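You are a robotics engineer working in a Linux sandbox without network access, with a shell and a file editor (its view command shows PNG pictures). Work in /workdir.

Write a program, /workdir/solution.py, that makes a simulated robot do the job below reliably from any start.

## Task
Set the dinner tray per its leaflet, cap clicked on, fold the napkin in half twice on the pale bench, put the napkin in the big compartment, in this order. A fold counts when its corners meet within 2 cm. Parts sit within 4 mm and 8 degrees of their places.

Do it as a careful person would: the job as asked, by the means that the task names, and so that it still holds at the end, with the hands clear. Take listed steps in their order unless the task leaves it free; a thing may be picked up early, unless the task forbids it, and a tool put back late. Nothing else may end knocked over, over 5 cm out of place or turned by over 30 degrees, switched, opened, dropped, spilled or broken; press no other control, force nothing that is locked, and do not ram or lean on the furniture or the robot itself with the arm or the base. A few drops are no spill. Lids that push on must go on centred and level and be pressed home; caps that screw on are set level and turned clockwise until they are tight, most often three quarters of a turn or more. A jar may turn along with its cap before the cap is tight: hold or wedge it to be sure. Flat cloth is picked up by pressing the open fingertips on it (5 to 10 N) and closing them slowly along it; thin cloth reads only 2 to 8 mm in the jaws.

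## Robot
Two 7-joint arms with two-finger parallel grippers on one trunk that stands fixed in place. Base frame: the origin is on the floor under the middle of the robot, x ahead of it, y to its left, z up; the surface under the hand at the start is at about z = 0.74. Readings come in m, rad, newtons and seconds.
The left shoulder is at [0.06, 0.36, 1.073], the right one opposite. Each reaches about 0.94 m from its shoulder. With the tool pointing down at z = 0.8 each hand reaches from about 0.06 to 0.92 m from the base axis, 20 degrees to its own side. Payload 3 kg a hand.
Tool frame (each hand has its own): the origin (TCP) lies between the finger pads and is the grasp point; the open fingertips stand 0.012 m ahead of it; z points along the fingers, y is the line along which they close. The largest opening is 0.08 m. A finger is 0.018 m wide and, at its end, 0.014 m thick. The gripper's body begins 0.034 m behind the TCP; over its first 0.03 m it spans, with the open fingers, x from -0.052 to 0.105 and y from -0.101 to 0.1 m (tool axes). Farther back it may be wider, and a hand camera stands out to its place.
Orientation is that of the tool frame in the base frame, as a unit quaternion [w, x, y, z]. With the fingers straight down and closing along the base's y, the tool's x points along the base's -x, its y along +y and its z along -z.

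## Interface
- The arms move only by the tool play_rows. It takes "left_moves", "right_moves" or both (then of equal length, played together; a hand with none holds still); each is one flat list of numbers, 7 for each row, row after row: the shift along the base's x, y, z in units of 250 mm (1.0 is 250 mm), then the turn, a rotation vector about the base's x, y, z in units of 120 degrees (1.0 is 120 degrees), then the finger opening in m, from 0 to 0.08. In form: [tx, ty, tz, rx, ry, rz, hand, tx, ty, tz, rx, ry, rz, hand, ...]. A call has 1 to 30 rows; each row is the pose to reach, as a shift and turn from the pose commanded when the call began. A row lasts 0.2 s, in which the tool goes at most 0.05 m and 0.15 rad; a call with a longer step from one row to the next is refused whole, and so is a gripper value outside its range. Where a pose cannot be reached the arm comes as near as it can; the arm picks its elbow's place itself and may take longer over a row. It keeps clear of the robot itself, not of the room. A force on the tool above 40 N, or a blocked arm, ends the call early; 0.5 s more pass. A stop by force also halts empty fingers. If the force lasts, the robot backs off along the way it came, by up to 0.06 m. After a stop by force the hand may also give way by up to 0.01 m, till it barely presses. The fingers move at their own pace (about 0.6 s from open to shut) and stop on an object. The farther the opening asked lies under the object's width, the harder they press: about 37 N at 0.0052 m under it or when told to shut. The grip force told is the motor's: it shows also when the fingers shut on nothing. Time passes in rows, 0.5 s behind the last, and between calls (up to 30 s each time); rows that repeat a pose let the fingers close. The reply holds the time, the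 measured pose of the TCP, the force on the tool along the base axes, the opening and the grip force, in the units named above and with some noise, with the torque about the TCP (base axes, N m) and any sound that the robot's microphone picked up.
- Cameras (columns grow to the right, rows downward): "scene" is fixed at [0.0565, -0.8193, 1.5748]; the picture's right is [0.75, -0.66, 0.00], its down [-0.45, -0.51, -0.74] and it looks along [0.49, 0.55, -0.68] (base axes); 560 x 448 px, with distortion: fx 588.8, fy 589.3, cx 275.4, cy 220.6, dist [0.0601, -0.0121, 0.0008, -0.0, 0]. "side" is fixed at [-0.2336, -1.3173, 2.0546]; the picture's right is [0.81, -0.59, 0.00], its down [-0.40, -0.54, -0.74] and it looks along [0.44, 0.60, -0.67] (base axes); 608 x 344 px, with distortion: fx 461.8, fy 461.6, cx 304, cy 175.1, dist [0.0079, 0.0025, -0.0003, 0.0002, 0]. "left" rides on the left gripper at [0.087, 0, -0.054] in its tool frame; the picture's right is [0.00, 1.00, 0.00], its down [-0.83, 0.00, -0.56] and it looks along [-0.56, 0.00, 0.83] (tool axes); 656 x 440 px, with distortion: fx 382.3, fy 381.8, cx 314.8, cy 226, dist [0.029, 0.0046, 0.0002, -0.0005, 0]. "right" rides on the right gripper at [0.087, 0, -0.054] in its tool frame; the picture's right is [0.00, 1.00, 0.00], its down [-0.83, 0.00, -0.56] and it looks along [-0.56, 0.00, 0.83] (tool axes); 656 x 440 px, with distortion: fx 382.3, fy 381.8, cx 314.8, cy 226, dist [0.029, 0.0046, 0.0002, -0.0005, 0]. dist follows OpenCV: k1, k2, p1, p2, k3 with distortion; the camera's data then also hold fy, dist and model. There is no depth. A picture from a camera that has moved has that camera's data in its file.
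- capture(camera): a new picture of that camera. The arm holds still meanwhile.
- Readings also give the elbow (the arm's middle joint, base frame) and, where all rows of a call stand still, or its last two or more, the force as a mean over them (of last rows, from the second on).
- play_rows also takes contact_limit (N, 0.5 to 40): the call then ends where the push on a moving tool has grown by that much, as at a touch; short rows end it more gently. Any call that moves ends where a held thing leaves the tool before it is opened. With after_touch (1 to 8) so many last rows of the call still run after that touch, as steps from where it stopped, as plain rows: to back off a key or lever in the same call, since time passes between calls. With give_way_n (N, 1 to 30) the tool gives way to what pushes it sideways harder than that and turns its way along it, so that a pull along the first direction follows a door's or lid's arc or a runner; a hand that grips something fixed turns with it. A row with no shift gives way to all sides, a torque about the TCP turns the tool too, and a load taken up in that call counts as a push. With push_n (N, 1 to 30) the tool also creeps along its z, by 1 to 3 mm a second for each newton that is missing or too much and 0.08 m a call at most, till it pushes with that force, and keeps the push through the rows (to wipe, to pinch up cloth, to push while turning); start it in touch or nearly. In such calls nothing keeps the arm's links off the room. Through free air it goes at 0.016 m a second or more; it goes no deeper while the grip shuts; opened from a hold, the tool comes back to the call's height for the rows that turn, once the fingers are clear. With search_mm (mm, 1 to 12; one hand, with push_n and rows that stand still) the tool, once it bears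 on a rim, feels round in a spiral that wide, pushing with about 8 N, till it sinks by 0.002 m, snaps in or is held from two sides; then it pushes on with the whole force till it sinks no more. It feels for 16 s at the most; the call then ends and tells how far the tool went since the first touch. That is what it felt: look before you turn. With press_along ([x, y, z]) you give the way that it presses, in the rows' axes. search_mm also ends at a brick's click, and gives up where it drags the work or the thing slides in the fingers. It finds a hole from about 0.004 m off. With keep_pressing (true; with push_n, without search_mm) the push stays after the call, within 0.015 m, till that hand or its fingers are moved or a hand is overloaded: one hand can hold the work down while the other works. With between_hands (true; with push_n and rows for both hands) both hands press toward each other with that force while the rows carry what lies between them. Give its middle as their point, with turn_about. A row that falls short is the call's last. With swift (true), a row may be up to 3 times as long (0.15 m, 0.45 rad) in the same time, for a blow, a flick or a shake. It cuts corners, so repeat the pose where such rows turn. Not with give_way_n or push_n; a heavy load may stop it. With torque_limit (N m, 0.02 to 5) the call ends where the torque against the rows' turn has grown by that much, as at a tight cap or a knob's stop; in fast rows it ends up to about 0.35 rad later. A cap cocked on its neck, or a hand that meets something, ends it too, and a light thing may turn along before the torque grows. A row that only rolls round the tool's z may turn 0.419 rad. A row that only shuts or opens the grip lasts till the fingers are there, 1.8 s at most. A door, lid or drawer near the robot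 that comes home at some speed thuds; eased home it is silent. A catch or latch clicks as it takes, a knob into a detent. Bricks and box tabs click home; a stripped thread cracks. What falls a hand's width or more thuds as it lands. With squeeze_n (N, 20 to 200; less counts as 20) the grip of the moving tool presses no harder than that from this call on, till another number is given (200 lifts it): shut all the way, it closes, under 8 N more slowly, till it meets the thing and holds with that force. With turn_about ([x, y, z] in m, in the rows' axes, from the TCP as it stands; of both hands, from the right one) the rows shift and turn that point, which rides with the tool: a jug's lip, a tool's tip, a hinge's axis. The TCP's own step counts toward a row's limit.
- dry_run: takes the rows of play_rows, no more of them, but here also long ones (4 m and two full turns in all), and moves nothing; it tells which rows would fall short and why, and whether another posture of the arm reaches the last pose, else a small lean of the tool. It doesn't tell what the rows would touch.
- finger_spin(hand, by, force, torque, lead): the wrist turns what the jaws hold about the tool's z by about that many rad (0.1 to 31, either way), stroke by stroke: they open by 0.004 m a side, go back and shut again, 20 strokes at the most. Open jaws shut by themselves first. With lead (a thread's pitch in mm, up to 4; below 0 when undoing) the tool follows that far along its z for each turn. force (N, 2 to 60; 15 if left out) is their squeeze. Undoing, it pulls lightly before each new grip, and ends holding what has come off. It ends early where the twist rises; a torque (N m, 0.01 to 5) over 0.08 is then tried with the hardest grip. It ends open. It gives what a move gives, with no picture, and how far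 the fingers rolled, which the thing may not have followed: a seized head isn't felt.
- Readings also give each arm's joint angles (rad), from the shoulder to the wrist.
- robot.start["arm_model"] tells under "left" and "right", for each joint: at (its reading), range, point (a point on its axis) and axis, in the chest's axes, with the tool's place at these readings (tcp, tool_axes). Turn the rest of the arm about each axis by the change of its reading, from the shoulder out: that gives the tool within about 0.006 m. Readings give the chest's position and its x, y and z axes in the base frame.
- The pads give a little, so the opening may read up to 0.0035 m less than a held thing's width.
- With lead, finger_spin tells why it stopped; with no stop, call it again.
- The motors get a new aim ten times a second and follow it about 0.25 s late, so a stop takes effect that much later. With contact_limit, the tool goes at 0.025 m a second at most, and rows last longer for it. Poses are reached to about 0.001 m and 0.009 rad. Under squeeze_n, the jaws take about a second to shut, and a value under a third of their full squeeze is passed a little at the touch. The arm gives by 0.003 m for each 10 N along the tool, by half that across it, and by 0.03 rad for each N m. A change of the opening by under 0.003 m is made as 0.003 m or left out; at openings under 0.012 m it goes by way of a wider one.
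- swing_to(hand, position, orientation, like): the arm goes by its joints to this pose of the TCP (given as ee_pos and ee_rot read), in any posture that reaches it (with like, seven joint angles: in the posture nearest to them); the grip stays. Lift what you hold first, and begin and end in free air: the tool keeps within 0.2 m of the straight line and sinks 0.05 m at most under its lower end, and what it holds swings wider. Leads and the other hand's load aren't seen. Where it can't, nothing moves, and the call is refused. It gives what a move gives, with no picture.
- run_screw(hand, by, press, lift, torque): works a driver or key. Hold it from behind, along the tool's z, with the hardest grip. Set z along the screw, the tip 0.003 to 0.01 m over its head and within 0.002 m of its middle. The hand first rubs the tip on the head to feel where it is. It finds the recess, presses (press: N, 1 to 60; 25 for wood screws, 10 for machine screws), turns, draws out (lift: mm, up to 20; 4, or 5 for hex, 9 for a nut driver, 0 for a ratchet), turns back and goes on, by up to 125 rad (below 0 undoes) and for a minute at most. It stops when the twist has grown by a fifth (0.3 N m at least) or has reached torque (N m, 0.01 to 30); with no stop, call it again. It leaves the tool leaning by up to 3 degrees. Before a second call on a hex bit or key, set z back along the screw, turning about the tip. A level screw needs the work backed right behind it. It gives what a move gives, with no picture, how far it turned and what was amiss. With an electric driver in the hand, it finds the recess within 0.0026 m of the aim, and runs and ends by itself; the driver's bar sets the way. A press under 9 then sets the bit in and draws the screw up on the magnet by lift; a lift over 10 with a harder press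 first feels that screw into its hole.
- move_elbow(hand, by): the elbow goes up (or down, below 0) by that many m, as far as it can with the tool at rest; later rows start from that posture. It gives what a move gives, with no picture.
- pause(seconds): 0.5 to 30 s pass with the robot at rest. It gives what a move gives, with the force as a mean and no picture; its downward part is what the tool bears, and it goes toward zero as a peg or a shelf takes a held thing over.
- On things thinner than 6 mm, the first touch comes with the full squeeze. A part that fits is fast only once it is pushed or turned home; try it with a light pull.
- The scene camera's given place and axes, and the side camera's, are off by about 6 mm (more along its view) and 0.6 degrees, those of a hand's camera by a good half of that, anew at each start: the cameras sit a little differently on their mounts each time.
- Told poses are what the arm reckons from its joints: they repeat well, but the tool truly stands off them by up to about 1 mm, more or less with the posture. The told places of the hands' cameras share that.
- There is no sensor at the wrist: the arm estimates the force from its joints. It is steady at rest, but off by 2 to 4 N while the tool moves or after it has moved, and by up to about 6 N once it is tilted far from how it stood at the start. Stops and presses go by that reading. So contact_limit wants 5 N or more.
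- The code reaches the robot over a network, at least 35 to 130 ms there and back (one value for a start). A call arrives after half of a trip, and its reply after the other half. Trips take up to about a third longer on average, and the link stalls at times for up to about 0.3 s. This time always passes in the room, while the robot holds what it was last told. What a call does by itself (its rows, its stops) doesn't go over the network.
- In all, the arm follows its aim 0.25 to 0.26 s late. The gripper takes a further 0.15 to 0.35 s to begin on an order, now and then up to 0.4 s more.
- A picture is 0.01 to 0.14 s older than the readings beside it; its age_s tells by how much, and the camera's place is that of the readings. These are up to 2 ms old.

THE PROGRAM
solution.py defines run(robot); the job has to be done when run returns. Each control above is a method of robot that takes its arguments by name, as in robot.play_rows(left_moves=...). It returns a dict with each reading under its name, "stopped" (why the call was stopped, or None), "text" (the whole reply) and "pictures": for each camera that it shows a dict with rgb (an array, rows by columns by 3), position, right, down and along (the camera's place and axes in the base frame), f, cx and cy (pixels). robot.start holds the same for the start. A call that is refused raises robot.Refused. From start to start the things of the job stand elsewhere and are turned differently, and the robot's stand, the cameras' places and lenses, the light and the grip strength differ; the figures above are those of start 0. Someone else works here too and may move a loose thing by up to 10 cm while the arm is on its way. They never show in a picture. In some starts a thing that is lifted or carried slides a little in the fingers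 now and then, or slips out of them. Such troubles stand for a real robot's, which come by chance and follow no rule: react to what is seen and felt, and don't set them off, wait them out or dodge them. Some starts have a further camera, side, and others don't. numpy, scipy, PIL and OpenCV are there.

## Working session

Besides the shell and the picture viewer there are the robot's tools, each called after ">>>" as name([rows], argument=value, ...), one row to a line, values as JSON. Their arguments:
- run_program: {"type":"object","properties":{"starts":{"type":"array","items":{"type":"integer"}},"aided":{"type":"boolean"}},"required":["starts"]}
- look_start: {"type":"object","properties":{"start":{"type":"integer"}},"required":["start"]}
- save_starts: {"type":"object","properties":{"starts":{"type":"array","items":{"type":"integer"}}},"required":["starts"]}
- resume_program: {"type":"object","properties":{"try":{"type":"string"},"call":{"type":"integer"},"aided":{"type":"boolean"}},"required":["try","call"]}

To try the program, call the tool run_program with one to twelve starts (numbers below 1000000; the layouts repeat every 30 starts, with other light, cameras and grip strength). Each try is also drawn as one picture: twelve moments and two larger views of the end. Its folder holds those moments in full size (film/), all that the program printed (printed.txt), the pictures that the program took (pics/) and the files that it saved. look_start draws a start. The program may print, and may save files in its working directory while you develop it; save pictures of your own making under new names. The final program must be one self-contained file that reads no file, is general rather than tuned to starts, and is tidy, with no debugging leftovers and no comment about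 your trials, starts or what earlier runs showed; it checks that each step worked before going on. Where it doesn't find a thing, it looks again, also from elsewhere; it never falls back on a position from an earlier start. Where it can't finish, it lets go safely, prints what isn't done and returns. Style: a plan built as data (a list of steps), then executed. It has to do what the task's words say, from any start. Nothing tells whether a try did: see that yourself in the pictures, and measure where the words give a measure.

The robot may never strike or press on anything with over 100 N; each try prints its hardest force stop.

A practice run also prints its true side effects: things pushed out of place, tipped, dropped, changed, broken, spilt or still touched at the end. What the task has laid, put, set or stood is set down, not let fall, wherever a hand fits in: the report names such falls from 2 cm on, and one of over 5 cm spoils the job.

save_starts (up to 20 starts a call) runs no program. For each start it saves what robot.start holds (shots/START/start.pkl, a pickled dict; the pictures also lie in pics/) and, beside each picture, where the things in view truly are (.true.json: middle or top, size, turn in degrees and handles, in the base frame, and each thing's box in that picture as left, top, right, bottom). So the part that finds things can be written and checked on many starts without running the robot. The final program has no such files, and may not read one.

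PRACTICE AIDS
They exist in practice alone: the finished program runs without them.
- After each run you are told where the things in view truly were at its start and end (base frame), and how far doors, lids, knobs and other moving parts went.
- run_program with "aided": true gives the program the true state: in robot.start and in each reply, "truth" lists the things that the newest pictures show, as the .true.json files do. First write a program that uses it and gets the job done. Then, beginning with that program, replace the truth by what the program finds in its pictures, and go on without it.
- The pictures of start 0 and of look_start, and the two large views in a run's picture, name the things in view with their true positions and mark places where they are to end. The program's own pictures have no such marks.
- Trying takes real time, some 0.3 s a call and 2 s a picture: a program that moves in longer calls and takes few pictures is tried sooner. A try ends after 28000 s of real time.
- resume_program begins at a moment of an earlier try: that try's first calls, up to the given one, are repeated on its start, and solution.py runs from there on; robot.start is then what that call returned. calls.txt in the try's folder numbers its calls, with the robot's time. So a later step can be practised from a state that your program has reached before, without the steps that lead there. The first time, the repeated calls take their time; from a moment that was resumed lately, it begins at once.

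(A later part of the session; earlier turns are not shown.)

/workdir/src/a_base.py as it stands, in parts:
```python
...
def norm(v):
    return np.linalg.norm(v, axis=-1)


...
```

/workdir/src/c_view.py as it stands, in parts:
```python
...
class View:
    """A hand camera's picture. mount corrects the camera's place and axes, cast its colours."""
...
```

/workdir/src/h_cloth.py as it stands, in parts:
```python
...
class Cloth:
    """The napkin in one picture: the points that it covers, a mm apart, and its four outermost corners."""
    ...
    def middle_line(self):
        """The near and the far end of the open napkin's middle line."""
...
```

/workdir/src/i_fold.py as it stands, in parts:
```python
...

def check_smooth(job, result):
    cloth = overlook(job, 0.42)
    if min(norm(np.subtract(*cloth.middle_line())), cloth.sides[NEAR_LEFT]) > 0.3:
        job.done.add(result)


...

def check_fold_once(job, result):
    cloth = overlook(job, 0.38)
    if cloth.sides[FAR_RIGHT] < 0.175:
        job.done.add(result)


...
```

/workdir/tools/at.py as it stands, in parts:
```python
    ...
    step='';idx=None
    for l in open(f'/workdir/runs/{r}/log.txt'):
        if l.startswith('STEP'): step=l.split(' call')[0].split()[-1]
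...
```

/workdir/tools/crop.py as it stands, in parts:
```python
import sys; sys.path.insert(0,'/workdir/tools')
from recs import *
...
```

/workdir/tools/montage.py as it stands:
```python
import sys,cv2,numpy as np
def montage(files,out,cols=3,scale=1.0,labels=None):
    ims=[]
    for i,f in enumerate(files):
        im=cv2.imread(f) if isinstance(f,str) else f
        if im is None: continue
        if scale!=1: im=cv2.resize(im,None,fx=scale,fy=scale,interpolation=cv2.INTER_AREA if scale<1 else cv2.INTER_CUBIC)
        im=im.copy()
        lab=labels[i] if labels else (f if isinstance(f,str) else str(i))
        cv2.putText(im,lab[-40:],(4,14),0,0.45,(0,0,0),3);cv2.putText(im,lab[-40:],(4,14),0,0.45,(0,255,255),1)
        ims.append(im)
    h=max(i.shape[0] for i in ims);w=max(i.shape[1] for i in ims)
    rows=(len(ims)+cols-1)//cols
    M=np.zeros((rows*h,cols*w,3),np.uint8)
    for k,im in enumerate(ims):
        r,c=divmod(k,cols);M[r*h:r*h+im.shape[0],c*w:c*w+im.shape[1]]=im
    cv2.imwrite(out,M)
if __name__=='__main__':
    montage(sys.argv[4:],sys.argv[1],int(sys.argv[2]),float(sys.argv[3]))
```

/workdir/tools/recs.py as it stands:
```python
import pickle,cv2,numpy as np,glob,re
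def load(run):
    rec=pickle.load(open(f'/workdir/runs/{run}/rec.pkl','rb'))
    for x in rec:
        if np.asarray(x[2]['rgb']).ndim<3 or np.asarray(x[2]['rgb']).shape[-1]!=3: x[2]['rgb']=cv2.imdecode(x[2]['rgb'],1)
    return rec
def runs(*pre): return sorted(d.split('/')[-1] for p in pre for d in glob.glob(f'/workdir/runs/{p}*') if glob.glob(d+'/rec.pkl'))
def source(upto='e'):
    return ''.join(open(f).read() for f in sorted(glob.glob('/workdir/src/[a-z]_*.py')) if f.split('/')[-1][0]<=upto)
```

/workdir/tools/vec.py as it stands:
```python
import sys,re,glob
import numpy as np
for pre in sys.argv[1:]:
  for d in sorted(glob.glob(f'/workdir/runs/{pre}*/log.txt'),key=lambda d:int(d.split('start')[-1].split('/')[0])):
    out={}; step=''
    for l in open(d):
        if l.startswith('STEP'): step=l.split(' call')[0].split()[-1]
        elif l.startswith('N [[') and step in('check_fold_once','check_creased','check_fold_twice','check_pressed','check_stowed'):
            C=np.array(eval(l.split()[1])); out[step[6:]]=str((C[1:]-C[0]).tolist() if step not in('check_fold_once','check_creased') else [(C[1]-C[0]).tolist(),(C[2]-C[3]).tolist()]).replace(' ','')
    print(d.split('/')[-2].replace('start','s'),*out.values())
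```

```bash
cd /workdir && cat > tools/c1.py <<'E'
import sys,re,glob,numpy as np
# pinch spots against true corners, and what came of it
for pre in sys.argv[1:]:
  for d in sorted(glob.glob(f'/workdir/runs/{pre}*/log.txt'),key=lambda d:int(d.split('start')[-1].split('/')[0])):
    out=[];C=None;on=False;chk=0;res=[];last=None
    for l in open(d):
        if l.startswith('STEP'):
            on='spread call' in l and 'check' not in l and not res; chk='check_s' in l and 'stow' not in l
            if 'fold_once' in l: break
        if l.startswith('N [['):
            C=np.array(eval(l.split()[1]))
            if chk and len(res)<2: w=l.split(); res.append(f'{w[3]} {w[5]}/{w[9]}/{w[11]}'); chk=0
        m=on and re.search(r'([lr])\[\d+\] (\[[^]]*\]).* o=([\d.]+) g=([\d.]+)',l)
        if m and 'push_n' in l:
            p=np.array(eval(last[2]))[:2]*1000; k=int(m[1]=='r'); v=p-C[k,:2]
            out.append(f"{m[1]}{v.round().astype(int)} o{m[3][4:]} g{float(m[4]):.0f}"+(f" c0{C[0,:2]}" if not k else ''))
        if m: last=m
    print(d.split('/')[-2].replace('start','s'),' '.join(out),'|',' '.join(res))
E
python3 tools/c1.py 106 108 109 110 113
```

```text
106_s32 r[18 21] o46 g4 l[ 11 -19] o36 g3 c0[572 320] | 0.93 288/286/312 0.98 313/293/321
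106_s40 r[15 21] o23 g21 l[  9 -19] o53 g2 c0[572 327] | 0.93 293/282/313 0.98 316/297/320
106_s42 r[16 22] o24 g8 l[ 12 -14] o19 g32 c0[563 318] | 0.88 285/287/286 0.98 309/290/318
106_s43 r[16 20] o21 g35 l[  3 -16] o36 g4 c0[577 333] | 0.93 283/299/313 1.0 307/318/320
106_s44 r[17 17] o19 g45 l[  8 -20] o19 g44 c0[565 314] | 0.91 270/313/286 0.99 298/317/316
106_s45 r[16 20] o19 g38 l[ 12 -23] o5 g5 c0[556 325] | 0.93 291/272/313 0.98 313/290/319
106_s46 r[15 20] o19 g38 l[  2 -16] o22 g38 c0[578 335] | 0.94 295/284/317 0.99 318/310/320
106_s47 r[19 22] o21 g36 l[ 15 -18] o21 g36 c0[536 323] | 0.95 301/286/315 1.0 319/315/320
106_s48 r[15 19] o2 g35 l[  6 -15] o2 g34 c0[562 338] | 0.95 295/285/316 0.99 317/311/320
106_s49 r[16 20] o5 g4 l[  6 -16] o4 g3 c0[574 334] | 0.94 293/282/317 0.99 312/295/321
106_s50 r[15 19] o2 g36 l[  6 -13] o2 g33 c0[607 389] | 0.15 69/19/31
106_s54 r[18 20] o43 g5 l[  7 -20] o22 g44 c0[551 321] | 0.93 292/273/312 0.98 312/290/320
108_s32 r[19 20] o24 g4 l[ 22 -20] o22 g25 c0[570 331] | 0.81 284/307/302 0.81 284/307/302
108_s33 r[17 19] o21 g26 l[ 19 -13] o21 g26 c0[536 329] | 0.94 289/305/311 0.99 312/318/320
108_s34 r[15 18] o2 g28 l[  2 -16] o23 g28 c0[587 335] | 0.92 293/273/312 0.97 313/291/320
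108_s35 r[16 19] o28 g5 l[ 18 -15] o21 g38 c0[547 336] | 0.94 287/301/316 1.0 317/307/320
108_s36 r[15 20] o46 g3 l[ 15 -17] o23 g22 c0[562 323] | 0.92 272/302/294 0.97 309/309/312
108_s37 r[17 19] o18 g7 l[ 15 -17] o21 g22 c0[565 340] | 0.93 294/303/309 1.0 315/314/319
108_s38 r[17 20] o45 g4 l[ 22 -20] o22 g35 c0[561 315] | 0.95 291/310/311 0.98 314/316/319
108_s39 r[15 20] o21 g22 l[ 24 -14] o22 g19 c0[529 319] | 0.96 292/314/316 1.0 313/317/321
108_s41 r[17 20] o21 g40 l[  8 -19] o42 g6 c0[588 325] | 0.91 294/275/310 0.96 312/289/320
108_s44 r[18 17] o19 g45 l[ 20 -17] o19 g44 c0[564 328] | 0.96 294/314/314 1.0 314/317/319
108_s47 r[18 21] o21 g36 l[ 26 -14] o21 g36 c0[530 313] | 0.96 296/310/313 1.0 317/317/319
108_s50 r[14 19] o2 g36 l[  4 -14] o2 g36 c0[619 387] | 0.94 286/285/318 0.98 312/294/321
109_s32 r[18 20] o24 g25 l[ 23 -19] o22 g26 c0[569 325] | 0.95 300/301/313 0.98 317/315/320
109_s33 r[17 19] o21 g26 l[ 19 -13] o21 g26 c0[545 332] | 0.94 292/300/312 0.99 317/307/320
109_s34 r[17 18] o33 g3 l[ 16 -13] o2 g28 c0[567 341] | 0.93 291/307/310 1.0 316/317/320
109_s35 r[17 22] o39 g8 l[ 14 -14] o23 g6 c0[569 317] | 0.75 293/318/211 0.81 315/314/237
109_s36 r[15 19] o49 g3 l[ 17 -15] o23 g23 c0[545 334] | 0.94 293/300/315 0.98 316/304/320
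109_s37 r[17 17] o21 g22 l[ 15 -14] o18 g22 c0[568 338] | 0.94 290/306/310 0.99 317/317/319
109_s38 r[18 20] o22 g35 l[ 21 -18] o19 g35 c0[563 319] | 0.94 286/312/313 0.99 312/317/319
109_s39 r[16 18] o21 g22 l[ 24 -15] o52 g3 c0[531 321] | 0.95 300/301/316 1.0 315/317/320
109_s41 r[16 20] o2 g40 l[ 21 -15] o2 g40 c0[569 337] | 0.94 294/307/311 1.0 316/317/319
109_s42 r[16 21] o19 g37 l[ 24 -11] o18 g33 c0[552 336] | 0.9 296/256/313 0.99 317/282/321
109_s44 r[16 17] o21 g45 l[ 22 -15] o18 g44 c0[528 316] | 0.95 297/316/286 1.0 315/319/314
109_s50 r[14 19] o2 g36 l[ 19 -10] o2 g33 c0[601 391] | 0.94 290/286/318 0.99 313/307/321
110_s32 r[18 21] o22 g25 l[ 21 -18] o26 g5 c0[571 328] | 0.95 301/300/312 0.99 317/317/320
110_s33 r[16 17] o6 g11 l[  7 -18] o31 g6 c0[576 307] | 0.86 264/278/290 0.92 282/282/308
110_s34 r[16 19] o53 g5 l[ 16 -13] o23 g28 c0[571 330] | 0.91 281/295/299 0.98 312/311/308
110_s36 r[16 19] o19 g23 l[ 15 -14] o23 g22 c0[552 336] | 0.93 291/306/309 1.0 315/313/320
110_s37 r[17 18] o55 g3 l[ 15 -15] o21 g23 c0[567 340] | 0.96 299/303/310 1.0 313/313/318
110_s38 r[18 19] o29 g5 l[ 21 -20] o22 g34 c0[570 321] | 0.91 287/314/282 0.98 305/318/304
110_s39 r[17 20] o21 g21 l[ 24 -15] o21 g21 c0[531 320] | 0.95 298/303/316 0.99 317/299/320
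110_s41 r[18 20] o21 g40 l[ 12 -18] o25 g7 c0[592 328] | 0.95 299/293/312 1.0 318/314/319
110_s42 r[16 21] o59 g5 l[25 -9] o19 g37 c0[542 318] | 0.89 294/252/305 0.96 314/270/319
110_s44 r[16 17] o19 g45 l[ 17 -19] o19 g45 c0[575 336] | 0.94 297/295/309 1.0 318/313/320
110_s47 r[17 23] o21 g17 l[ 24 -15] o19 g36 c0[532 325] | 0.95 299/303/314 0.99 317/314/320
110_s50 r[15 19] o2 g36 l[19 -9] o2 g36 c0[599 391] | 0.95 292/297/318 0.99 315/309/319
113_s32 r[18 21] o22 g25 l[ 23 -19] o22 g25 c0[568 334] | 0.93 302/304/312 0.98 317/316/319
113_s33 r[17 18] o36 g3 l[ 18 -14] o21 g26 c0[544 330] | 0.91 291/297/288 1.0 315/315/313
113_s34 r[16 18] o2 g28 l[  6 -15] o36 g8 c0[559 333] | 0.87 267/275/292 0.92 303/276/307
113_s36 r[14 18] o23 g23 l[ 17 -12] o46 g2 c0[539 327] | 0.95 293/312/317 1.0 314/319/320
113_s37 r[16 18] o73 g8 l[ 14 -15] o21 g22 c0[572 317] | 0.72 263/301/246 0.72 263/301/246
113_s38 r[19 19] o19 g35 l[ 20 -21] o19 g35 c0[579 323] | 0.93 307/314/290 0.99 319/317/317
113_s39 r[15 20] o92 g20 l[ 23 -15] o2 g21 c0[533 322] | 0.95 306/309/307 1.0 316/317/317
113_s41 r[18 21] o2 g40 l[  9 -19] o2 g40 c0[587 331] | 0.95 308/291/300 0.99 319/315/314
113_s42 r[17 22] o27 g12 l[ 24 -11] o18 g36 c0[557 324] | 0.87 277/316/297 0.94 284/318/306
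113_s44 r[17 18] o34 g6 l[  9 -19] o24 g9 c0[552 321] | 0.88 287/285/290 0.96 300/295/316
113_s47 r[17 22] o25 g16 l[ 25 -15] o19 g36 c0[536 316] | 0.91 293/303/294 0.97 300/314/297
113_s50 r[15 19] o2 g34 l[19 -8] o2 g36 c0[600 390] | 0.94 288/288/317 1.0 315/307/322
```

```bash
cd /workdir && python3 tools/zoom.py 8 60 1.3 0 "113_start34:1[23]" "113_start41:1[23]" "113_start44:1[23]" "110_start33:1[23]" "113_start37:1[23]" "109_start35:1[23]" "113_start32:1[23]" "113_start33:1[23]" "113_start36:1[23]" "113_start38:1[23]" "113_start39:1[23]" "113_start42:1[23]"
```

```text
(no output)
```

View /workdir/view/out.png

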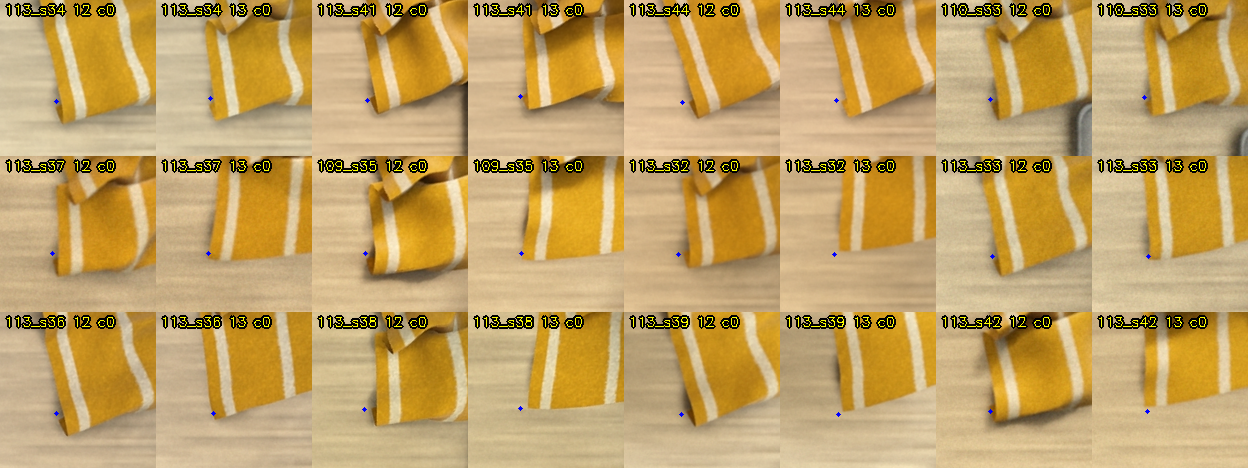

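```bash
cd /workdir && cat > /tmp/unc.py <<'E'
import sys,re,glob,numpy as np
for pre in sys.argv[1:]:
  for d in sorted(glob.glob(f'/workdir/runs/{pre}*/log.txt'),key=lambda d:int(d.split('start')[-1].split('/')[0])):
    L=open(d).read().split('\n'); idx=[i for i,l in enumerate(L) if l.startswith('LOOK') and 'take_edge left' in l][:2]
    if len(idx)<2: continue
    V=[np.array(eval(re.search(r'\[\[.*\]\]',L[i+1])[0]))[0] for i in idx]; C=[np.array(eval(L[i+2].split()[1]))[0] for i in idx]
    st=[re.search(r'l\[\d+\] (\[[^]]*\]) F(\[[^]]*\])',l) for l in L[idx[0]+3:idx[1]] if 'play_rows' in l]
    print(d.split('/')[-2].replace('start','s'),'seen',V[0],'moved',V[1]-V[0],'true-seen',C[0][:2]-V[0],C[1][:2]-V[1],'true moved',(C[1]-C[0])[:2],'F',st[1][2])
E
python3 /tmp/unc.py 109 110 113
```

```text
109_s32 seen [561 313] moved [10  9] true-seen [10  5] [-2  3] true moved [-2  7] F [-2.2, 2.5, 3.9]
109_s33 seen [657 345] moved [-32  -3] true-seen [-111  -16] [-80 -10] true moved [-1  3] F [-1.2, -2.0, 4.0]
109_s34 seen [565 340] moved [7 6] true-seen [ 8 -5] [-5 -5] true moved [-6  6] F [-1.7, -0.6, 4.2]
109_s35 seen [556 310] moved [16 10] true-seen [17  1] [-3 -3] true moved [-4  6] F [-1.3, -0.3, 4.4]
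109_s36 seen [648 344] moved [-36  -2] true-seen [-100  -13] [-67  -8] true moved [-3  3] F [-2.4, -3.5, 5.3]
109_s37 seen [628 335] moved [-55   7] true-seen [-55  -3] [-5 -4] true moved [-5  6] F [-0.8, -0.6, 9.3]
109_s38 seen [552 306] moved [11 10] true-seen [11  7] [0 3] true moved [0 6] F [-3.0, -1.3, 8.7]
109_s39 seen [524 311] moved [8 8] true-seen [11  7] [-1  2] true moved [-4  3] F [-2.3, -1.5, 3.6]
109_s41 seen [555 324] moved [14 14] true-seen [13  8] [ 0 -1] true moved [1 5] F [-4.3, -1.2, 6.4]
109_s42 seen [547 331] moved [8 9] true-seen [7 1] [-3 -4] true moved [-2  4] F [-1.7, -1.3, 4.3]
109_s44 seen [524 306] moved [151  26] true-seen [12  8] [-147  -16] true moved [-8  2] F [-1.5, 0.9, 6.1]
109_s50 seen [670 397] moved [-73  -7] true-seen [-63  -9] [4 1] true moved [-6  3] F [-0.1, -0.4, 2.6]
110_s32 seen [561 316] moved [11 10] true-seen [10  5] [-1  2] true moved [0 7] F [-0.7, 0.2, 5.5]
110_s33 seen [540 298] moved [205  18] true-seen [17  2] [-169   -9] true moved [19  7] F [-0.8, -1.3, 6.0]
110_s34 seen [559 323] moved [ 7 11] true-seen [18 -1] [ 5 -4] true moved [-6  8] F [-1.5, -0.5, 3.6]
110_s36 seen [535 327] moved [58 12] true-seen [19  4] [-41  -3] true moved [-2  5] F [-3.1, -0.9, 7.2]
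110_s37 seen [552 337] moved [10  5] true-seen [17 -1] [ 5 -2] true moved [-2  4] F [-0.9, 0.0, 4.7]
110_s38 seen [556 309] moved [14  7] true-seen [14  6] [0 5] true moved [0 6] F [-3.2, -1.0, 9.1]
110_s39 seen [524 309] moved [7 9] true-seen [10  7] [0 2] true moved [-3  4] F [-3.2, -1.7, 4.7]
110_s41 seen [742 331] moved [-158   -4] true-seen [-173   -7] [8 1] true moved [23  4] F [-4.1, -0.5, 6.9]
110_s42 seen [540 314] moved [5 8] true-seen [8 2] [-3 -4] true moved [-6  2] F [-1.6, -1.2, 4.9]
110_s44 seen [558 319] moved [15 15] true-seen [15 10] [2 2] true moved [2 7] F [-1.1, 0.3, 6.0]
110_s47 seen [524 312] moved [10 10] true-seen [10  8] [-2  3] true moved [-2  5] F [-2.7, -1.7, 5.4]
110_s50 seen [659 399] moved [-9  1] true-seen [-52 -10] [-51  -9] true moved [-8  2] F [0.1, -1.1, 3.1]
113_s32 seen [559 320] moved [11 12] true-seen [10  5] [-2  2] true moved [-1  9] F [-2.5, 2.0, 5.8]
113_s33 seen [531 321] moved [87 16] true-seen [15  4] [-74  -7] true moved [-2  5] F [-0.5, -0.9, 5.6]
113_s34 seen [520 324] moved [22  8] true-seen [18  2] [17  1] true moved [21  7] F [-1.6, -0.7, 5.3]
113_s36 seen [527 323] moved [88 18] true-seen [19  5] [-76 -14] true moved [-7 -1] F [-3.6, -1.5, 3.6]
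113_s37 seen [557 309] moved [ 6 -2] true-seen [19  1] [ 9 10] true moved [-4  7] F [-0.1, 0.6, 7.5]
113_s38 seen [566 309] moved [24 12] true-seen [14  5] [-11   2] true moved [-1  9] F [-1.2, -1.1, 7.6]
113_s39 seen [526 311] moved [7 9] true-seen [10  7] [0 2] true moved [-3  4] F [-2.1, -2.5, 4.7]
113_s41 seen [549 313] moved [27 15] true-seen [13  7] [11  3] true moved [25 11] F [-3.3, -0.4, 4.7]
113_s42 seen [551 318] moved [ 9 10] true-seen [10  0] [-3 -4] true moved [-4  6] F [-1.2, -1.4, 6.4]
113_s44 seen [518 304] moved [219  28] true-seen [12  9] [-185  -11] true moved [22  8] F [-3.7, 0.6, 8.1]
113_s47 seen [529 304] moved [ 9 10] true-seen [10  7] [-2  2] true moved [-3  5] F [-2.7, -0.6, 3.8]
113_s50 seen [675 397] moved [-30   1] true-seen [-69 -10] [-45  -8] true moved [-6  3] F [-1.9, -0.1, 6.8]
```

```bash
cd /workdir && for r in 106_start32 108_start32 109_start32 110_start32; do echo $r; sed -n '/^def spread/,/^def overlook/p' runs/$r/solution.py | sed -n '/job.napkin =/,/^$/p'; done; grep -n "CUP\b\|LID\b" src/d_things.py | head
```

```text
106_start32
    job.napkin = np.array([x + 0.17, y])
    arms.go(held(far - 0.008, 1.02), held(0.225, 0.90), held(0.14, 0.825, -15), held(0.09, 0.80, -15),
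            held(0.083, 0.765, -15), held(0.06, 0.747, -15), speed=0.1)
    arms.go(*[held(0.06 - gap / 5, 0.747, -15, gap) for gap in (0.014, 0.022, 0.03, 0.04, 0.04)],
            held(0.054, 0.775, -15), held(0.074, 0.81, -15), held(0.115, 0.88, -15), speed=0.1)

108_start32
    job.napkin = np.array([x + 0.17, y])
    arms.go(held(far - 0.008, 1.02), held(0.225, 0.90), held(0.14, 0.825, -15), held(0.09, 0.80, -15),
            held(0.083, 0.765, -15), held(0.06, 0.747, -15), speed=0.1)
    arms.go(*[held(0.06 - gap / 5, 0.747, -15, gap) for gap in (0.014, 0.022, 0.03, 0.04, 0.04)],
            held(0.054, 0.775, -15), held(0.074, 0.81, -15), held(0.115, 0.88, -15), speed=0.1)

109_start32
    job.napkin = np.array([x + 0.17, y])
    arms.go(held(far - 0.008, 1.02), held(0.225, 0.90), held(0.14, 0.825, -15), held(0.09, 0.80, -15),
            held(0.083, 0.765, -15), held(0.06, 0.747, -15), speed=0.1)
    arms.go(*[held(0.06 - gap / 5, 0.747, -15, gap) for gap in (0.014, 0.022, 0.03, 0.04, 0.04)],
            held(0.054, 0.775, -15), held(0.074, 0.81, -15), held(0.115, 0.88, -15), speed=0.1)

110_start32
    job.napkin = np.array([x + 0.17, y])
    arms.go(held(far - 0.008, 1.02), held(0.225, 0.90), held(0.14, 0.825, -15), held(0.09, 0.80, -15),
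            held(0.083, 0.765, -15), held(0.06, 0.747, -15), speed=0.1)
    arms.go(*[held(0.06 - gap / 5, 0.747, -15, gap) for gap in (0.014, 0.022, 0.03, 0.04, 0.04)],
            held(0.054, 0.775, -15), held(0.074, 0.81, -15), held(0.115, 0.88, -15), speed=0.1)
```

```bash
cd /workdir && diff <(sed -n '/^def pinch/,/^def fold_once/p' runs/110_start32/solution.py) <(sed -n '/^def pinch/,/^def fold_once/p' runs/113_start32/solution.py); sed -n 1,50p src/d_things.py
```

```text
24,30c24,32
< def iron(arms, hand, end, outward, yaw):
<     """Holds the cloth down with one finger while the other, as the jaws open, smooths it out as far as this spot."""
<     grips, first = {hand: (end - outward * WIDE / 2, down(yaw), outward)}, 0.016
<     arms.go(*[jaws_at(grips, WIDE, first, BENCH + z, -1.5) for z in (0.04, 0.008)], speed=0.08)
<     gaps = np.r_[[first] * 5, np.arange(first, WIDE, 0.006), WIDE, WIDE]
<     arms.move(hand, *[jaws_at(grips, WIDE, gap, BENCH + 0.008, -1.5)[hand] for gap in gaps], push_n=10, press_along=[0, 0, -1])
<     arms.go(jaws_at(grips, WIDE, WIDE, BENCH + 0.04), speed=0.08)
---
> def iron(arms, grips, depths, first=0.0):
>     """Holds the cloth down with one finger while the other, tilted up a little, brushes it outward as the jaws open."""
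>     def poses(gap, lift=0.0):
>         return {hand: jaws_at(grips, WIDE, gap, BENCH + depth + lift + (gap / 2 + 0.014) * math.tan(math.radians(IRON_TILT)),
>                               -IRON_TILT)[hand] for hand, depth in zip(grips, depths)}
> 
>     arms.go(*[poses(first, 0.045)] * 3, speed=0.1)
>     arms.go(*[poses(gap) for gap in np.r_[first, first, np.arange(first + 0.014, WIDE, 0.008), WIDE, WIDE]],
>             poses(WIDE, 0.045), speed=0.06)
# ---------------------------------------------------------------- the bench, the leaflet and the trays

LEAFLET_WIDTH, LEAFLET_HEIGHT, LEAFLET_RISE = 0.42, 0.265, 1.96     # it leans back: rise per m behind its foot
TRAY_SIZE, TRAY_TOP, TRAY_FLOOR = np.array([0.338, 0.248]), 0.757, 0.745
PREP_SIZE, PREP_TOP, PREP_FLOOR = np.array([0.240, 0.250]), 0.756, 0.744
CUP_WELL, DISH_WELL, FLASK_WELL = (-0.093, 0.075), (-0.093, 0.0), (-0.093, -0.075)     # in the tray's frame
COMPARTMENT, COMPARTMENT_SIZE = (0.055, 0.0), (0.215, 0.235)
SLOT, SLOT_SIZE, SLOT_RIBS = (-0.1485, 0.0), (0.028, 0.235), 0.7535

# Each tray's relief as middle, size, height, and whether it is raised (1) or sunk (-1).
TRAY_RELIEF = (((0, 0), TRAY_SIZE, TRAY_TOP, 1), (COMPARTMENT, COMPARTMENT_SIZE, TRAY_FLOOR, -1),
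               (SLOT, SLOT_SIZE, SLOT_RIBS, -1))
PREP_RELIEF = (((0, 0), PREP_SIZE, PREP_TOP, 1), ((0, 0), PREP_SIZE - 0.012, PREP_FLOOR, -1),
               ((-0.077, 0.06), (0.054, 0.008), PREP_TOP, 1), ((-0.077, -0.06), (0.054, 0.008), PREP_TOP, 1))

TRAY_RIM = outline_of(rectangle(*TRAY_SIZE), TRAY_TOP)
TRAY_LINES = joined(TRAY_RIM, outline_of(rectangle(*COMPARTMENT_SIZE) + COMPARTMENT, TRAY_TOP),
                    outline_of(rectangle(*SLOT_SIZE) + SLOT, TRAY_TOP),
                    *(moved(circle(radius, TRAY_TOP), (*well, 0))
                      for well, radius in ((CUP_WELL, 0.027), (DISH_WELL, 0.027), (FLASK_WELL, 0.021))))
PREP_RIM = outline_of(rectangle(*PREP_SIZE), PREP_TOP - 0.003, inset=0.016)


def bench_colour(view):
    return ramp(-norm(np.dstack([view.red, view.blue]) - BENCH_TINT), -0.11, -0.06) * ramp(view.light, -0.9, -0.6)


def tray_colour(view):
    return ramp(view.red + view.blue, -0.05, 0.2)


def prep_colour(view):
    return ramp(view.blue - view.red, -0.30, -0.14) * (view.light > -2.2)


def find_bench_edge(view, y):
    """The x of the bench's front edge near this y; None if it isn't in the picture."""
    xs = np.arange(0.15, 0.5, 0.001)
    grid = np.stack(np.meshgrid(xs, y + np.linspace(-0.06, 0.06, 25), indexing="ij"), -1)
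    shown = view.shows(view.project(at(grid, BENCH))).all(1)
    pale = view.from_above(ramp(view.light, -1.2, -0.3), grid, BENCH).mean(1)
    step = (pale[8:] - pale[:-8]) * shown[8:] * shown[:-8]
    return xs[np.argmax(ndimage.uniform_filter1d(step, 7)) + 4] if step.max() > 0.35 else None


def find_leaflet(view):
    """The left end of the leaflet's foot and the way it faces, as a pose; None if it isn't in the picture."""
    offsets = np.stack(np.meshgrid(np.arange(-0.1, 0.2, 0.002), np.arange(-0.2, 0.4, 0.004), indexing="ij"), -1)
    pale, red, best = bench_colour(view), ramp(view.red, 0.3, 0.5), (15, None)
    for yaw in range(-24, 25):
```

```bash
cd /workdir && python3 tools/zoom.py 3 170 1.25 m "113_start37:1[02]" "109_start35:12" "113_start36:12" "113_start50:1[12]"
```

```text
(no output)
```

View /workdir/view/out.png

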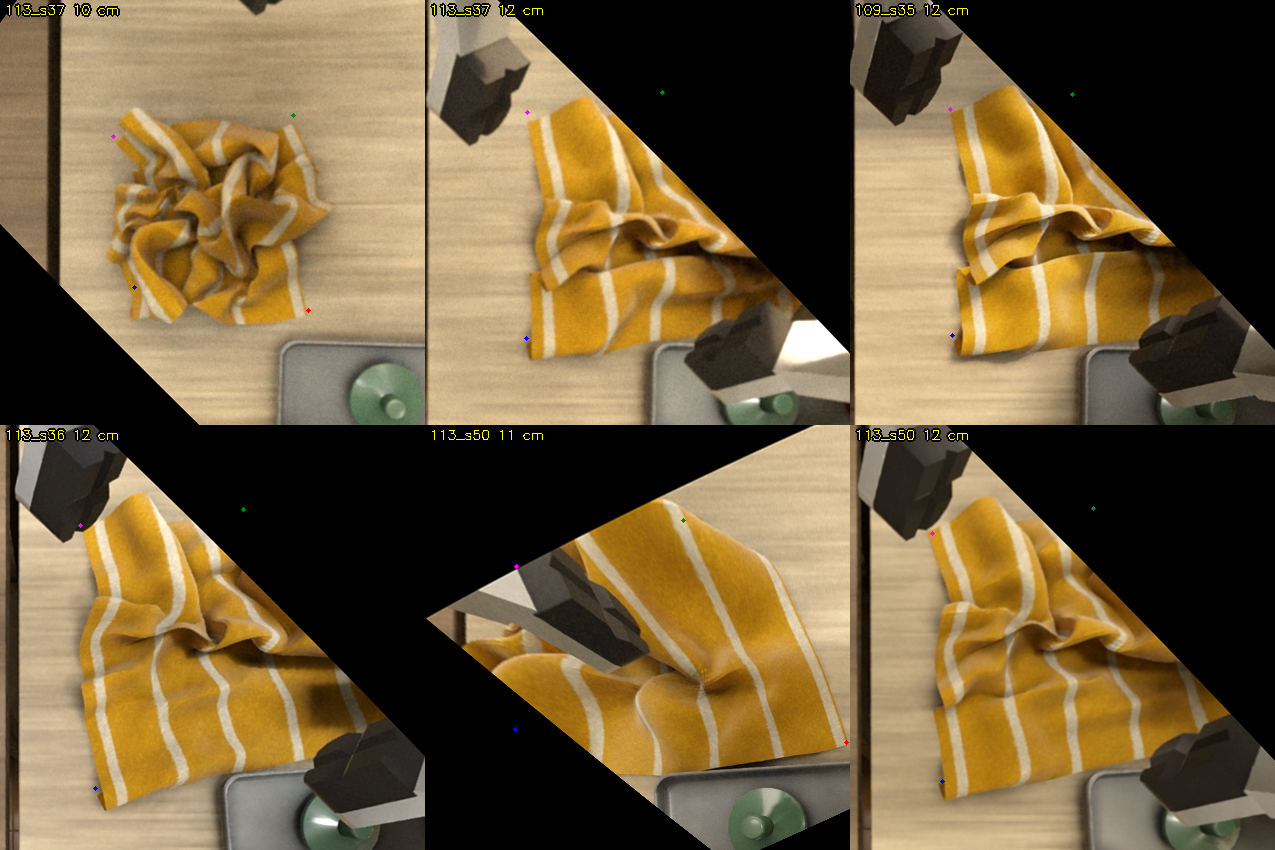

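```bash
cd /workdir && grep -A6 check_s runs/113_start34/log.txt | grep '^N'; echo; grep -A6 check_s runs/110_start33/log.txt | grep '^N'; echo; grep -A6 check_s runs/110_start42/log.txt | grep '^N'; python3 tools/zoom.py 4 190 0.8 m "110_start42:1[45]" "109_start42:1[45]" "109_start35:1[45]" "113_start44:14" "113_start41:14"
```

```text
N [[375,-63,741],[341,-328,741],[625,-395,741],[650,-75,741]] open 0.87 d01 267 d23 321 d03 275 d12 292 d02 416 d13 399
N [[345,-65,741],[296,-364,741],[601,-400,741],[620,-88,741]] open 0.92 d01 303 d23 313 d03 276 d12 307 d02 422 d13 426
N [[312,-71,741],[279,-371,735],[584,-400,741],[591,-83,741]] open 0.93 d01 302 d23 317 d03 279 d12 306 d02 427 d13 425
N [[293,-80,686],[292,-390,680],[544,-400,741],[548,-88,741]] open 0.85 d01 310 d23 312 d03 261 d12 259 d02 410 d13 401
N [[296,-95,622],[297,-404,636],[498,-400,741],[484,-82,741]] open 0.67 d01 309 d23 318 d03 223 d12 227 d02 385 d13 387

N [[371,-69,746],[347,-332,755],[629,-400,744],[649,-81,741]] open 0.86 d01 264 d23 320 d03 278 d12 290 d02 420 d13 393
N [[328,-69,741],[308,-351,744],[615,-386,741],[606,-68,741]] open 0.9 d01 283 d23 318 d03 278 d12 309 d02 428 d13 411
N [[303,-73,741],[292,-353,745],[597,-385,741],[580,-68,741]] open 0.91 d01 280 d23 317 d03 277 d12 307 d02 429 d13 405
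N [[289,-98,682],[267,-359,736],[572,-383,741],[543,-67,741]] open 0.9 d01 267 d23 317 d03 263 d12 306 d02 406 d13 402

N [[332,-57,747],[320,-351,741],[623,-390,741],[583,-79,741]] open 0.89 d01 294 d23 314 d03 252 d12 305 d02 442 d13 378
```

View /workdir/view/out.png

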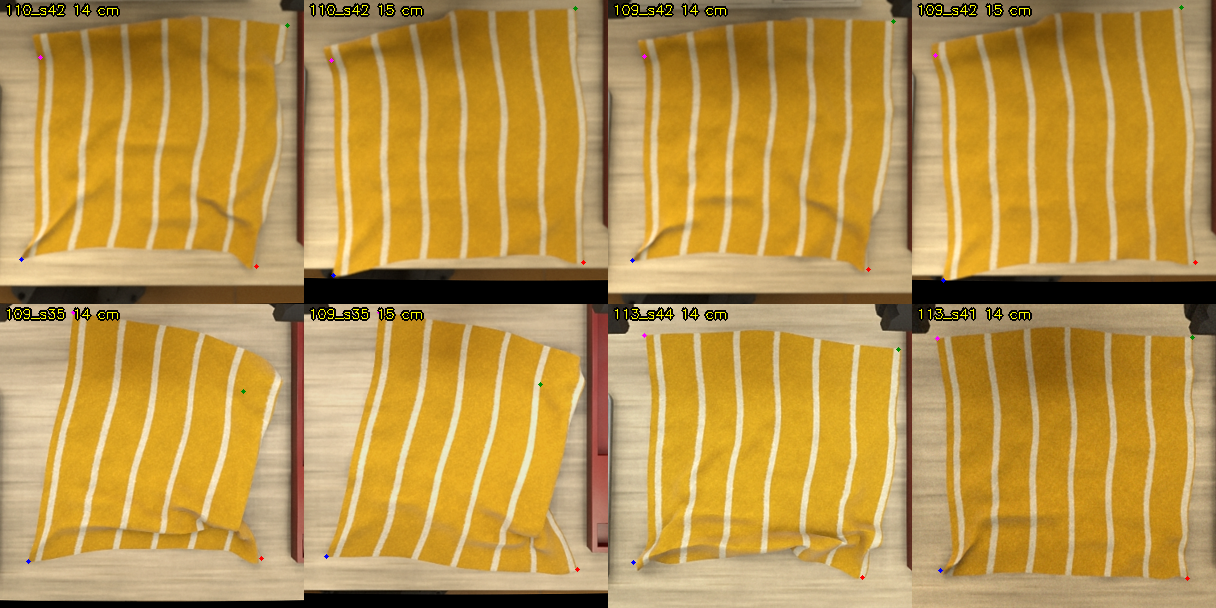

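```bash
cd /workdir && cat > /tmp/flat.py <<'E'
import sys,re,glob,numpy as np
sys.path.insert(0,'/workdir/tools')
from recs import *
exec(source('z'))
for r in runs(*sys.argv[1:]):
    L=open(f'/workdir/runs/{r}/log.txt').read().split('\n'); rec=load(r); step='';out=[];f1=''
    for i,l in enumerate(L):
        if l.startswith('STEP'): step=l
        if l.startswith('LOOK') and 'check_smooth' in step and L[i+1].startswith('C '):
            x=rec[int(l.split()[1])]; v=View(x[2],x[4]['mount'],x[4]['cast'],x[4]['right_opening'])
            c=Cloth(v,lambda p:p[...,0]>.298); m=c.middle_line(); w=L[i+2].split()
            tips=[len(c.points[norm(c.points-k)<.03]) for k in c.corners[:2]]
            out.append(f"{(c.sides*1000).round().astype(int)} m{norm(m[1]-m[0])*1000:.0f} x{m[0][0]*1000:.0f} A{c.area/.32**2:.2f} t{tips} T{w[5]}/{w[11]}/{w[9]}")
        if l.startswith('N [[') and 'check_fold_once' in step and not f1: w=l.split(); f1=f'F1 {w[5]},{w[7]}'
    print(r.replace('start','s'),out[-1] if f1 and out else out[:2],f1)
E
python3 /tmp/flat.py 108 109 110 113
```

```text
108_s32 [] 
108_s33 [315 319 320 319] m317 x347 A0.94 t[397, 680] T312/320/318 F1 13,5
108_s34 [312 319 320 305] m313 x330 A0.93 t[485, 626] T313/320/291 F1 10,7
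108_s35 [313 318 319 311] m315 x345 A0.94 t[563, 681] T317/320/307 F1 13,6
108_s36 [310 298 301 308] m311 x318 A0.90 t[488, 765] T309/312/309 F1 17,4
108_s37 [317 318 320 316] m313 x343 A0.94 t[554, 592] T315/319/314 F1 12,6
108_s38 [318 318 319 319] m316 x341 A0.94 t[479, 589] T314/319/316 F1 12,9
108_s39 [315 318 319 319] m315 x346 A0.95 t[461, 663] T313/321/317 F1 14,7
108_s41 [310 319 321 305] m304 x339 A0.91 t[483, 638] T312/320/289 F1 31,8
108_s44 [314 319 319 319] m315 x347 A0.94 t[479, 597] T314/319/317 F1 13,7
108_s47 [319 317 319 318] m317 x323 A0.95 t[492, 635] T317/319/317 F1 15,12
108_s50 [311 319 319 309] m313 x388 A0.93 t[446, 676] T312/321/294 F1 10,9
109_s32 [317 319 320 316] m316 x331 A0.94 t[473, 634] T317/320/315 F1 15,10
109_s33 [317 320 319 312] m317 x344 A0.95 t[504, 628] T317/320/307 F1 12,7
109_s34 [318 318 319 319] m316 x348 A0.95 t[461, 620] T316/320/317 F1 10,7
109_s35 [312 267 266 314] m301 x328 A0.76 t[543, 672] T315/237/314 F1 14,11
109_s36 [315 319 320 310] m314 x339 A0.94 t[505, 635] T316/320/304 F1 11,6
109_s37 [317 318 319 317] m317 x348 A0.95 t[510, 632] T317/319/317 F1 11,7
109_s38 [315 318 319 321] m314 x347 A0.94 t[480, 618] T312/319/317 F1 14,9
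109_s39 [314 319 319 317] m317 x342 A0.95 t[504, 681] T315/320/317 F1 10,7
109_s41 [317 318 320 317] m316 x345 A0.95 t[490, 648] T316/319/317 F1 11,7
109_s42 [316 318 316 291] m312 x314 A0.92 t[523, 680] T317/321/282 F1 14,10
109_s44 [317 313 317 321] m315 x332 A0.95 t[473, 739] T315/314/319 F1 15,7
109_s50 [315 319 320 313] m312 x393 A0.94 t[512, 718] T313/321/307 F1 12,7
110_s32 [316 319 320 317] m316 x330 A0.94 t[533, 648] T317/320/317 F1 12,11
110_s33 ['[290 304 319 298] m290 x351 A0.86 t[444, 799] T282/308/282', '[292 304 319 295] m288 x333 A0.86 t[454, 873] T283/309/278'] 
110_s34 [318 309 320 316] m315 x338 A0.94 t[506, 693] T312/308/311 F1 12,6
110_s36 [314 318 320 314] m316 x339 A0.94 t[526, 602] T315/320/313 F1 10,7
110_s37 [317 321 319 316] m314 x350 A0.95 t[608, 605] T313/318/313 F1 9,8
110_s38 [312 306 319 320] m314 x328 A0.93 t[444, 653] T305/304/318 F1 17,7
110_s39 [315 318 320 310] m315 x339 A0.94 t[505, 656] T317/320/299 F1 11,6
110_s41 [318 319 319 316] m317 x331 A0.95 t[548, 605] T318/319/314 F1 11,7
110_s42 [314 315 320 278] m309 x311 A0.90 t[542, 649] T314/319/270 F1 18,36
110_s44 [318 320 319 314] m318 x341 A0.95 t[625, 588] T318/320/313 F1 12,8
110_s47 [317 317 320 314] m315 x326 A0.94 t[525, 629] T317/320/314 F1 14,10
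110_s50 [314 318 320 311] m314 x394 A0.94 t[561, 724] T315/319/309 F1 12,8
113_s32 [316 318 316 317] m314 x330 A0.94 t[515, 620] T317/319/316 F1 12,9
113_s33 [317 312 320 315] m316 x335 A0.95 t[587, 746] T315/313/315 F1 16,7
113_s34 ['[303 295 316 294] m289 x332 A0.87 t[514, 690] T303/307/276', '[301 305 316 293] m289 x333 A0.87 t[509, 738] T303/307/276'] 
113_s36 [314 318 318 320] m315 x348 A0.95 t[488, 644] T314/320/319 F1 11,7
113_s37 [] 
113_s38 [321 315 315 320] m315 x326 A0.94 t[461, 663] T319/317/317 F1 12,6
113_s39 [317 316 319 318] m314 x344 A0.94 t[514, 562] T316/317/317 F1 13,6
113_s41 [319 315 319 317] m318 x327 A0.95 t[505, 596] T319/314/315 F1 13,7
113_s42 ['[299 307 299 318] m304 x328 A0.89 t[509, 517] T284/306/318', '[298 307 316 313] m311 x307 A0.91 t[526, 710] T285/302/314'] 
113_s44 [316 300 317 306] m312 x298 A0.92 t[569, 601] T317/315/300 F1 12,7
113_s47 [308 305 320 313] m318 x298 A0.95 t[486, 754] T308/304/313 F1 32,11
113_s50 [317 319 318 312] m315 x391 A0.94 t[482, 682] T315/322/307 F1 14,9
```

```bash
cd /workdir && for p in 089 090 091 092 093 094 095 096 097 098 099 100 101 102 106 107 108 109 110 113; do n=0;m=0; for d in runs/${p}_*; do [ -f $d/log.txt ] || continue; a=$(grep -c 'fold_twice call' $d/log.txt); b=$(grep -c 'check_fold_twice call' $d/log.txt); c=$(grep -c 'stayed on the bench' $d/log.txt); n=$((n+a-b)); m=$((m+c)); f=$d; done; echo $p scoops $n stayed $m $(grep -h -E '^END_BITE|END_BITE.*=|pinch\(arms, grips, opening, [0-9]' $f/solution.py | cut -c1-120 | head -3 | tr '\n' ' '); done; python3 tools/scoops.py 110 113
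```

```text
089 scoops 1 stayed 0
090 scoops 2 stayed 0
091 scoops 1 stayed 0
092 scoops 4 stayed 1
093 scoops 4 stayed 4
094 scoops 3 stayed 0 pinch(arms, grips, opening, 18, tilts=(1.9, 3.6))
095 scoops 0 stayed 0 pinch(arms, grips, opening, 18, tilts=(1.9, 3.6))
096 scoops 1 stayed 0 pinch(arms, grips, opening, 18, tilts=(1.9, 3.6))
097 scoops 1 stayed 0 pinch(arms, grips, opening, 18, tilts=(1.9, 3.6))
098 scoops 1 stayed 0 pinch(arms, grips, opening, 18, tilts=(1.9, 3.6))
099 scoops 1 stayed 0 pinch(arms, grips, opening, 18, tilts=(1.9, 3.6))
100 scoops 1 stayed 0 pinch(arms, grips, opening, 18, tilts=(1.9, 3.6))
101 scoops 1 stayed 0 pinch(arms, grips, opening, 18, tilts=(1.9, 3.6))
102 scoops 3 stayed 0 pinch(arms, grips, opening, 18, tilts=(1.9, 3.6))
106 scoops 16 stayed 3 pinch(arms, grips, opening, 18, tilts=(1.9, 3.6))
107 scoops 10 stayed 1 END_BITE, END_PUSH, END_TILTS, STOW_BITE = 0.05, 14, (1.5, 3.2), 0.05 END_BITE,STOW_BITE=[(0.049,0.048),(0.054,0.055),(0.054,0.048),(0.049,0.055)][start_no()%4]
108 scoops 12 stayed 1 END_BITE, END_PUSH, END_TILTS, STOW_BITE, WIPE = 0.046, 14, (1.5, 3.2), 0.047, True END_BITE,WIPE=[(0.046,True),(0.046,False),(0.046,False),(0.054,False)][start_no()%4]
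109 scoops 13 stayed 0 END_BITE, END_PUSH, END_TILTS, STOW_BITE = 0.046, 14, (1.5, 3.2), 0.047
110 scoops 17 stayed 2 END_BITE, END_PUSH, END_TILTS, STOW_BITE = 0.042, 14, (1.5, 3.2), 0.047
113 scoops 12 stayed 3 END_BITE, END_PUSH, END_TILTS, STOW_BITE = 0.044, 14, (1.5, 3.2), 0.047
110 0.042, 14, (1.5, 3.2), 0.047  | 32:ok(4,4) 34:ok(3,10) 36:ok(4,11) 37:up(4,11) 38:up(3,8) 39:MISS(12,10) 39:MISS(11,13) 39:MISS(12,2) 39:up(3,3) 41:ok(3,3) 44:ok(3,7) 47:ok(4,3) 50:up(8,8)
113 0.044, 14, (1.5, 3.2), 0.047  | 32:ok(3,3) 33:ok(4,11) 36:ok(6,10) 38:ok(3,3) 39:MISS(12,10) 39:MISS(12,3) 39:up(3,3) 41:ok(3,5) 44:MISS(9,7) 44:up(2,2) 47:ok(3,8) 50:ok(3,12)
```

```bash
cd /workdir && cat tools/scoops.py; python3 tools/scoops.py 106 107 108 109; python3 tools/vec.py 113
```

```text
import sys,re,glob,ast,numpy as np
rows={}
for d in sorted(glob.glob('/workdir/runs/*')):
    n=int(d.split('/')[-1][:3])
    if n<int(sys.argv[1]): continue
    try: src=open(d+'/solution.py').read(); L=open(d+'/log.txt').read().split('\n')
    except Exception: continue
    m=re.search(r'END_BITE, END_PUSH, END_TILTS, STOW_BITE = (.*)',src)
    if m: par=m[1]
    else:
        f=src[src.index('def fold_twice'):]; f=f[:f.index('\ndef ')]
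        par=' '.join(re.findall(r'job.cloth.corners, ([\d.]+)',f)+re.findall(r'pinch\(arms, grips, (.*)\)',f))
    step='';V='';k=0;H=None
    for l in L:
        if l.startswith('STEP'): step=l.split(' call')[0].split()[-1]; k=0
        if l.startswith('V ') and n<109: V=l[:40]
        m=re.search(r'l\[\d+\] (\[.*?\]).*?o=([\d.]+).*r\[\d+\] (\[.*?\]).*?o=([\d.]+)',l)
        if m: H=np.array(ast.literal_eval(m[1]))*1000; op=(float(m[2]),float(m[4]))
        if step=='fold_twice' and l.startswith('P '): k=1
        elif step=='fold_twice' and k==1 and l.startswith('N [['):
            C=np.array(ast.literal_eval(l[2:l.index(']]')+2])); k=2; r=C[2:]-H+(0,0,12)
            cls='MISS' if C[2,2]<748 or C[3,2]<748 else 'up' if r[1,2]>8 else 'three' if r[0,1]<3 else 'ok'
            rows.setdefault((n,par,V),[]).append(f"{d[-2:].strip('t')}:{cls}({op[0]*1000:.0f},{op[1]*1000:.0f})")
for k,v in rows.items(): print(*k,'|',*v)
106 0.042 opening, 18, tilts=(1.9, 3.6)  | 32:ok(4,4) 40:ok(4,3) 42:MISS(8,3) 42:ok(5,6) 43:MISS(11,5) 43:three(2,3) 44:ok(3,5) 45:ok(3,4) 46:ok(3,8) 47:ok(3,3) 48:ok(5,8) 49:ok(5,3) 54:MISS(10,3) 54:ok(3,2)
107 0.05, 14, (1.5, 3.2), 0.05 V 0.049 0.048 | 32:ok(6,10) 52:ok(4,9)
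107 0.05, 14, (1.5, 3.2), 0.05 V 0.054 0.048 | 42:up(3,3) 50:ok(3,3) 54:three(10,3)
107 0.05, 14, (1.5, 3.2), 0.05 V 0.049 0.055 | 43:ok(3,8) 55:ok(4,11)
107 0.05, 14, (1.5, 3.2), 0.05 V 0.054 0.055 | 45:MISS(10,2) 45:three(3,3) 53:up(3,3)
108 opening, END_PUSH, tilts=END_TILTS V 0.046 False | 33:ok(4,10) 34:ok(4,10) 37:ok(4,12) 38:up(6,9) 41:ok(3,8) 50:ok(5,12)
108 opening, END_PUSH, tilts=END_TILTS V 0.054 False | 35:up(2,2) 39:MISS(12,3) 39:ok(3,2) 47:ok(3,3)
108 opening, END_PUSH, tilts=END_TILTS V 0.046 True | 36:ok(3,5) 44:ok(4,11)
109 0.046, 14, (1.5, 3.2), 0.047  | 32:ok(4,4) 33:ok(6,10) 34:ok(4,12) 35:ok(3,3) 36:three(4,11) 37:up(4,12) 38:ok(6,9) 39:three(3,11) 41:ok(3,8) 42:ok(3,9) 44:ok(5,7) 50:ok(3,2)
110 0.042, 14, (1.5, 3.2), 0.047  | 32:ok(4,4) 34:ok(3,10) 36:ok(4,11) 37:up(4,11) 38:up(3,8) 39:MISS(12,10) 39:MISS(11,13) 39:MISS(12,2) 39:up(3,3) 41:ok(3,3) 44:ok(3,7) 47:ok(4,3) 50:up(8,8)
113 0.044, 14, (1.5, 3.2), 0.047  | 32:ok(3,3) 33:ok(4,11) 36:ok(6,10) 38:ok(3,3) 39:MISS(12,10) 39:MISS(12,3) 39:up(3,3) 41:ok(3,5) 44:MISS(9,7) 44:up(2,2) 47:ok(3,8) 50:ok(3,12)
113_s32 [[4,-11,3],[4,-8,-2]] [[6,-9,0],[24,-7,12],[19,-3,13]] [[6,-9,0],[23,-6,10],[17,-2,9]] [[5,-1,0],[19,-14,10],[15,-9,9]]
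113_s33 [[9,-13,3],[3,-6,-1]] [[8,-13,1],[12,-22,14],[9,-18,14]] [[8,-13,1],[11,-22,12],[8,-18,13]] [[7,-10,0],[5,-29,6],[0,-26,9]]
113_s34
113_s36 [[5,-10,1],[3,-6,-1]] [[6,-10,0],[17,-7,11],[15,-2,10]] [[5,-10,0],[15,-7,7],[13,-3,7]] [[7,-6,-1],[21,-2,4],[13,-5,5]]
113_s37
113_s38 [[6,-10,-3],[2,-6,-1]] [[4,-10,-5],[19,-6,8],[15,0,8]] [[5,-9,-4],[17,-5,6],[14,0,6]] [[4,-7,-5],[15,-14,5],[10,-7,4]]
113_s39 [[6,-11,0],[3,-5,-1]] [[5,-19,0],[27,22,7],[10,23,0]] [[5,-19,0],[27,22,6],[10,23,0]] [[5,-12,0],[22,19,6],[7,19,0]]
113_s41 [[8,-10,0],[4,-6,-1]] [[6,-9,0],[19,-5,12],[14,-1,10]] [[6,-10,0],[18,-5,10],[13,-2,8]] [[5,-7,0],[12,-17,9],[9,-10,8]]
113_s42
113_s44 [[5,-11,1],[3,-6,-1]] [[8,-9,0],[16,11,13],[10,15,0]] [[8,-10,0],[15,10,10],[10,15,0]] [[9,-7,0],[7,-2,10],[3,3,0]]
113_s47 [[20,-23,9],[7,-8,-2]] [[23,-20,2],[15,-4,7],[12,0,7]] [[23,-21,1],[15,-4,6],[12,0,5]] [[22,-19,-5],[14,-10,6],[11,-11,7]]
113_s50 [[0,-11,-8],[3,-8,-1]] [[-1,-9,-9],[13,-12,6],[6,-5,3]] [[2,-10,-5],[14,-12,6],[8,-6,6]] [[2,-6,-5],[11,-17,5],[5,-13,5]]
```

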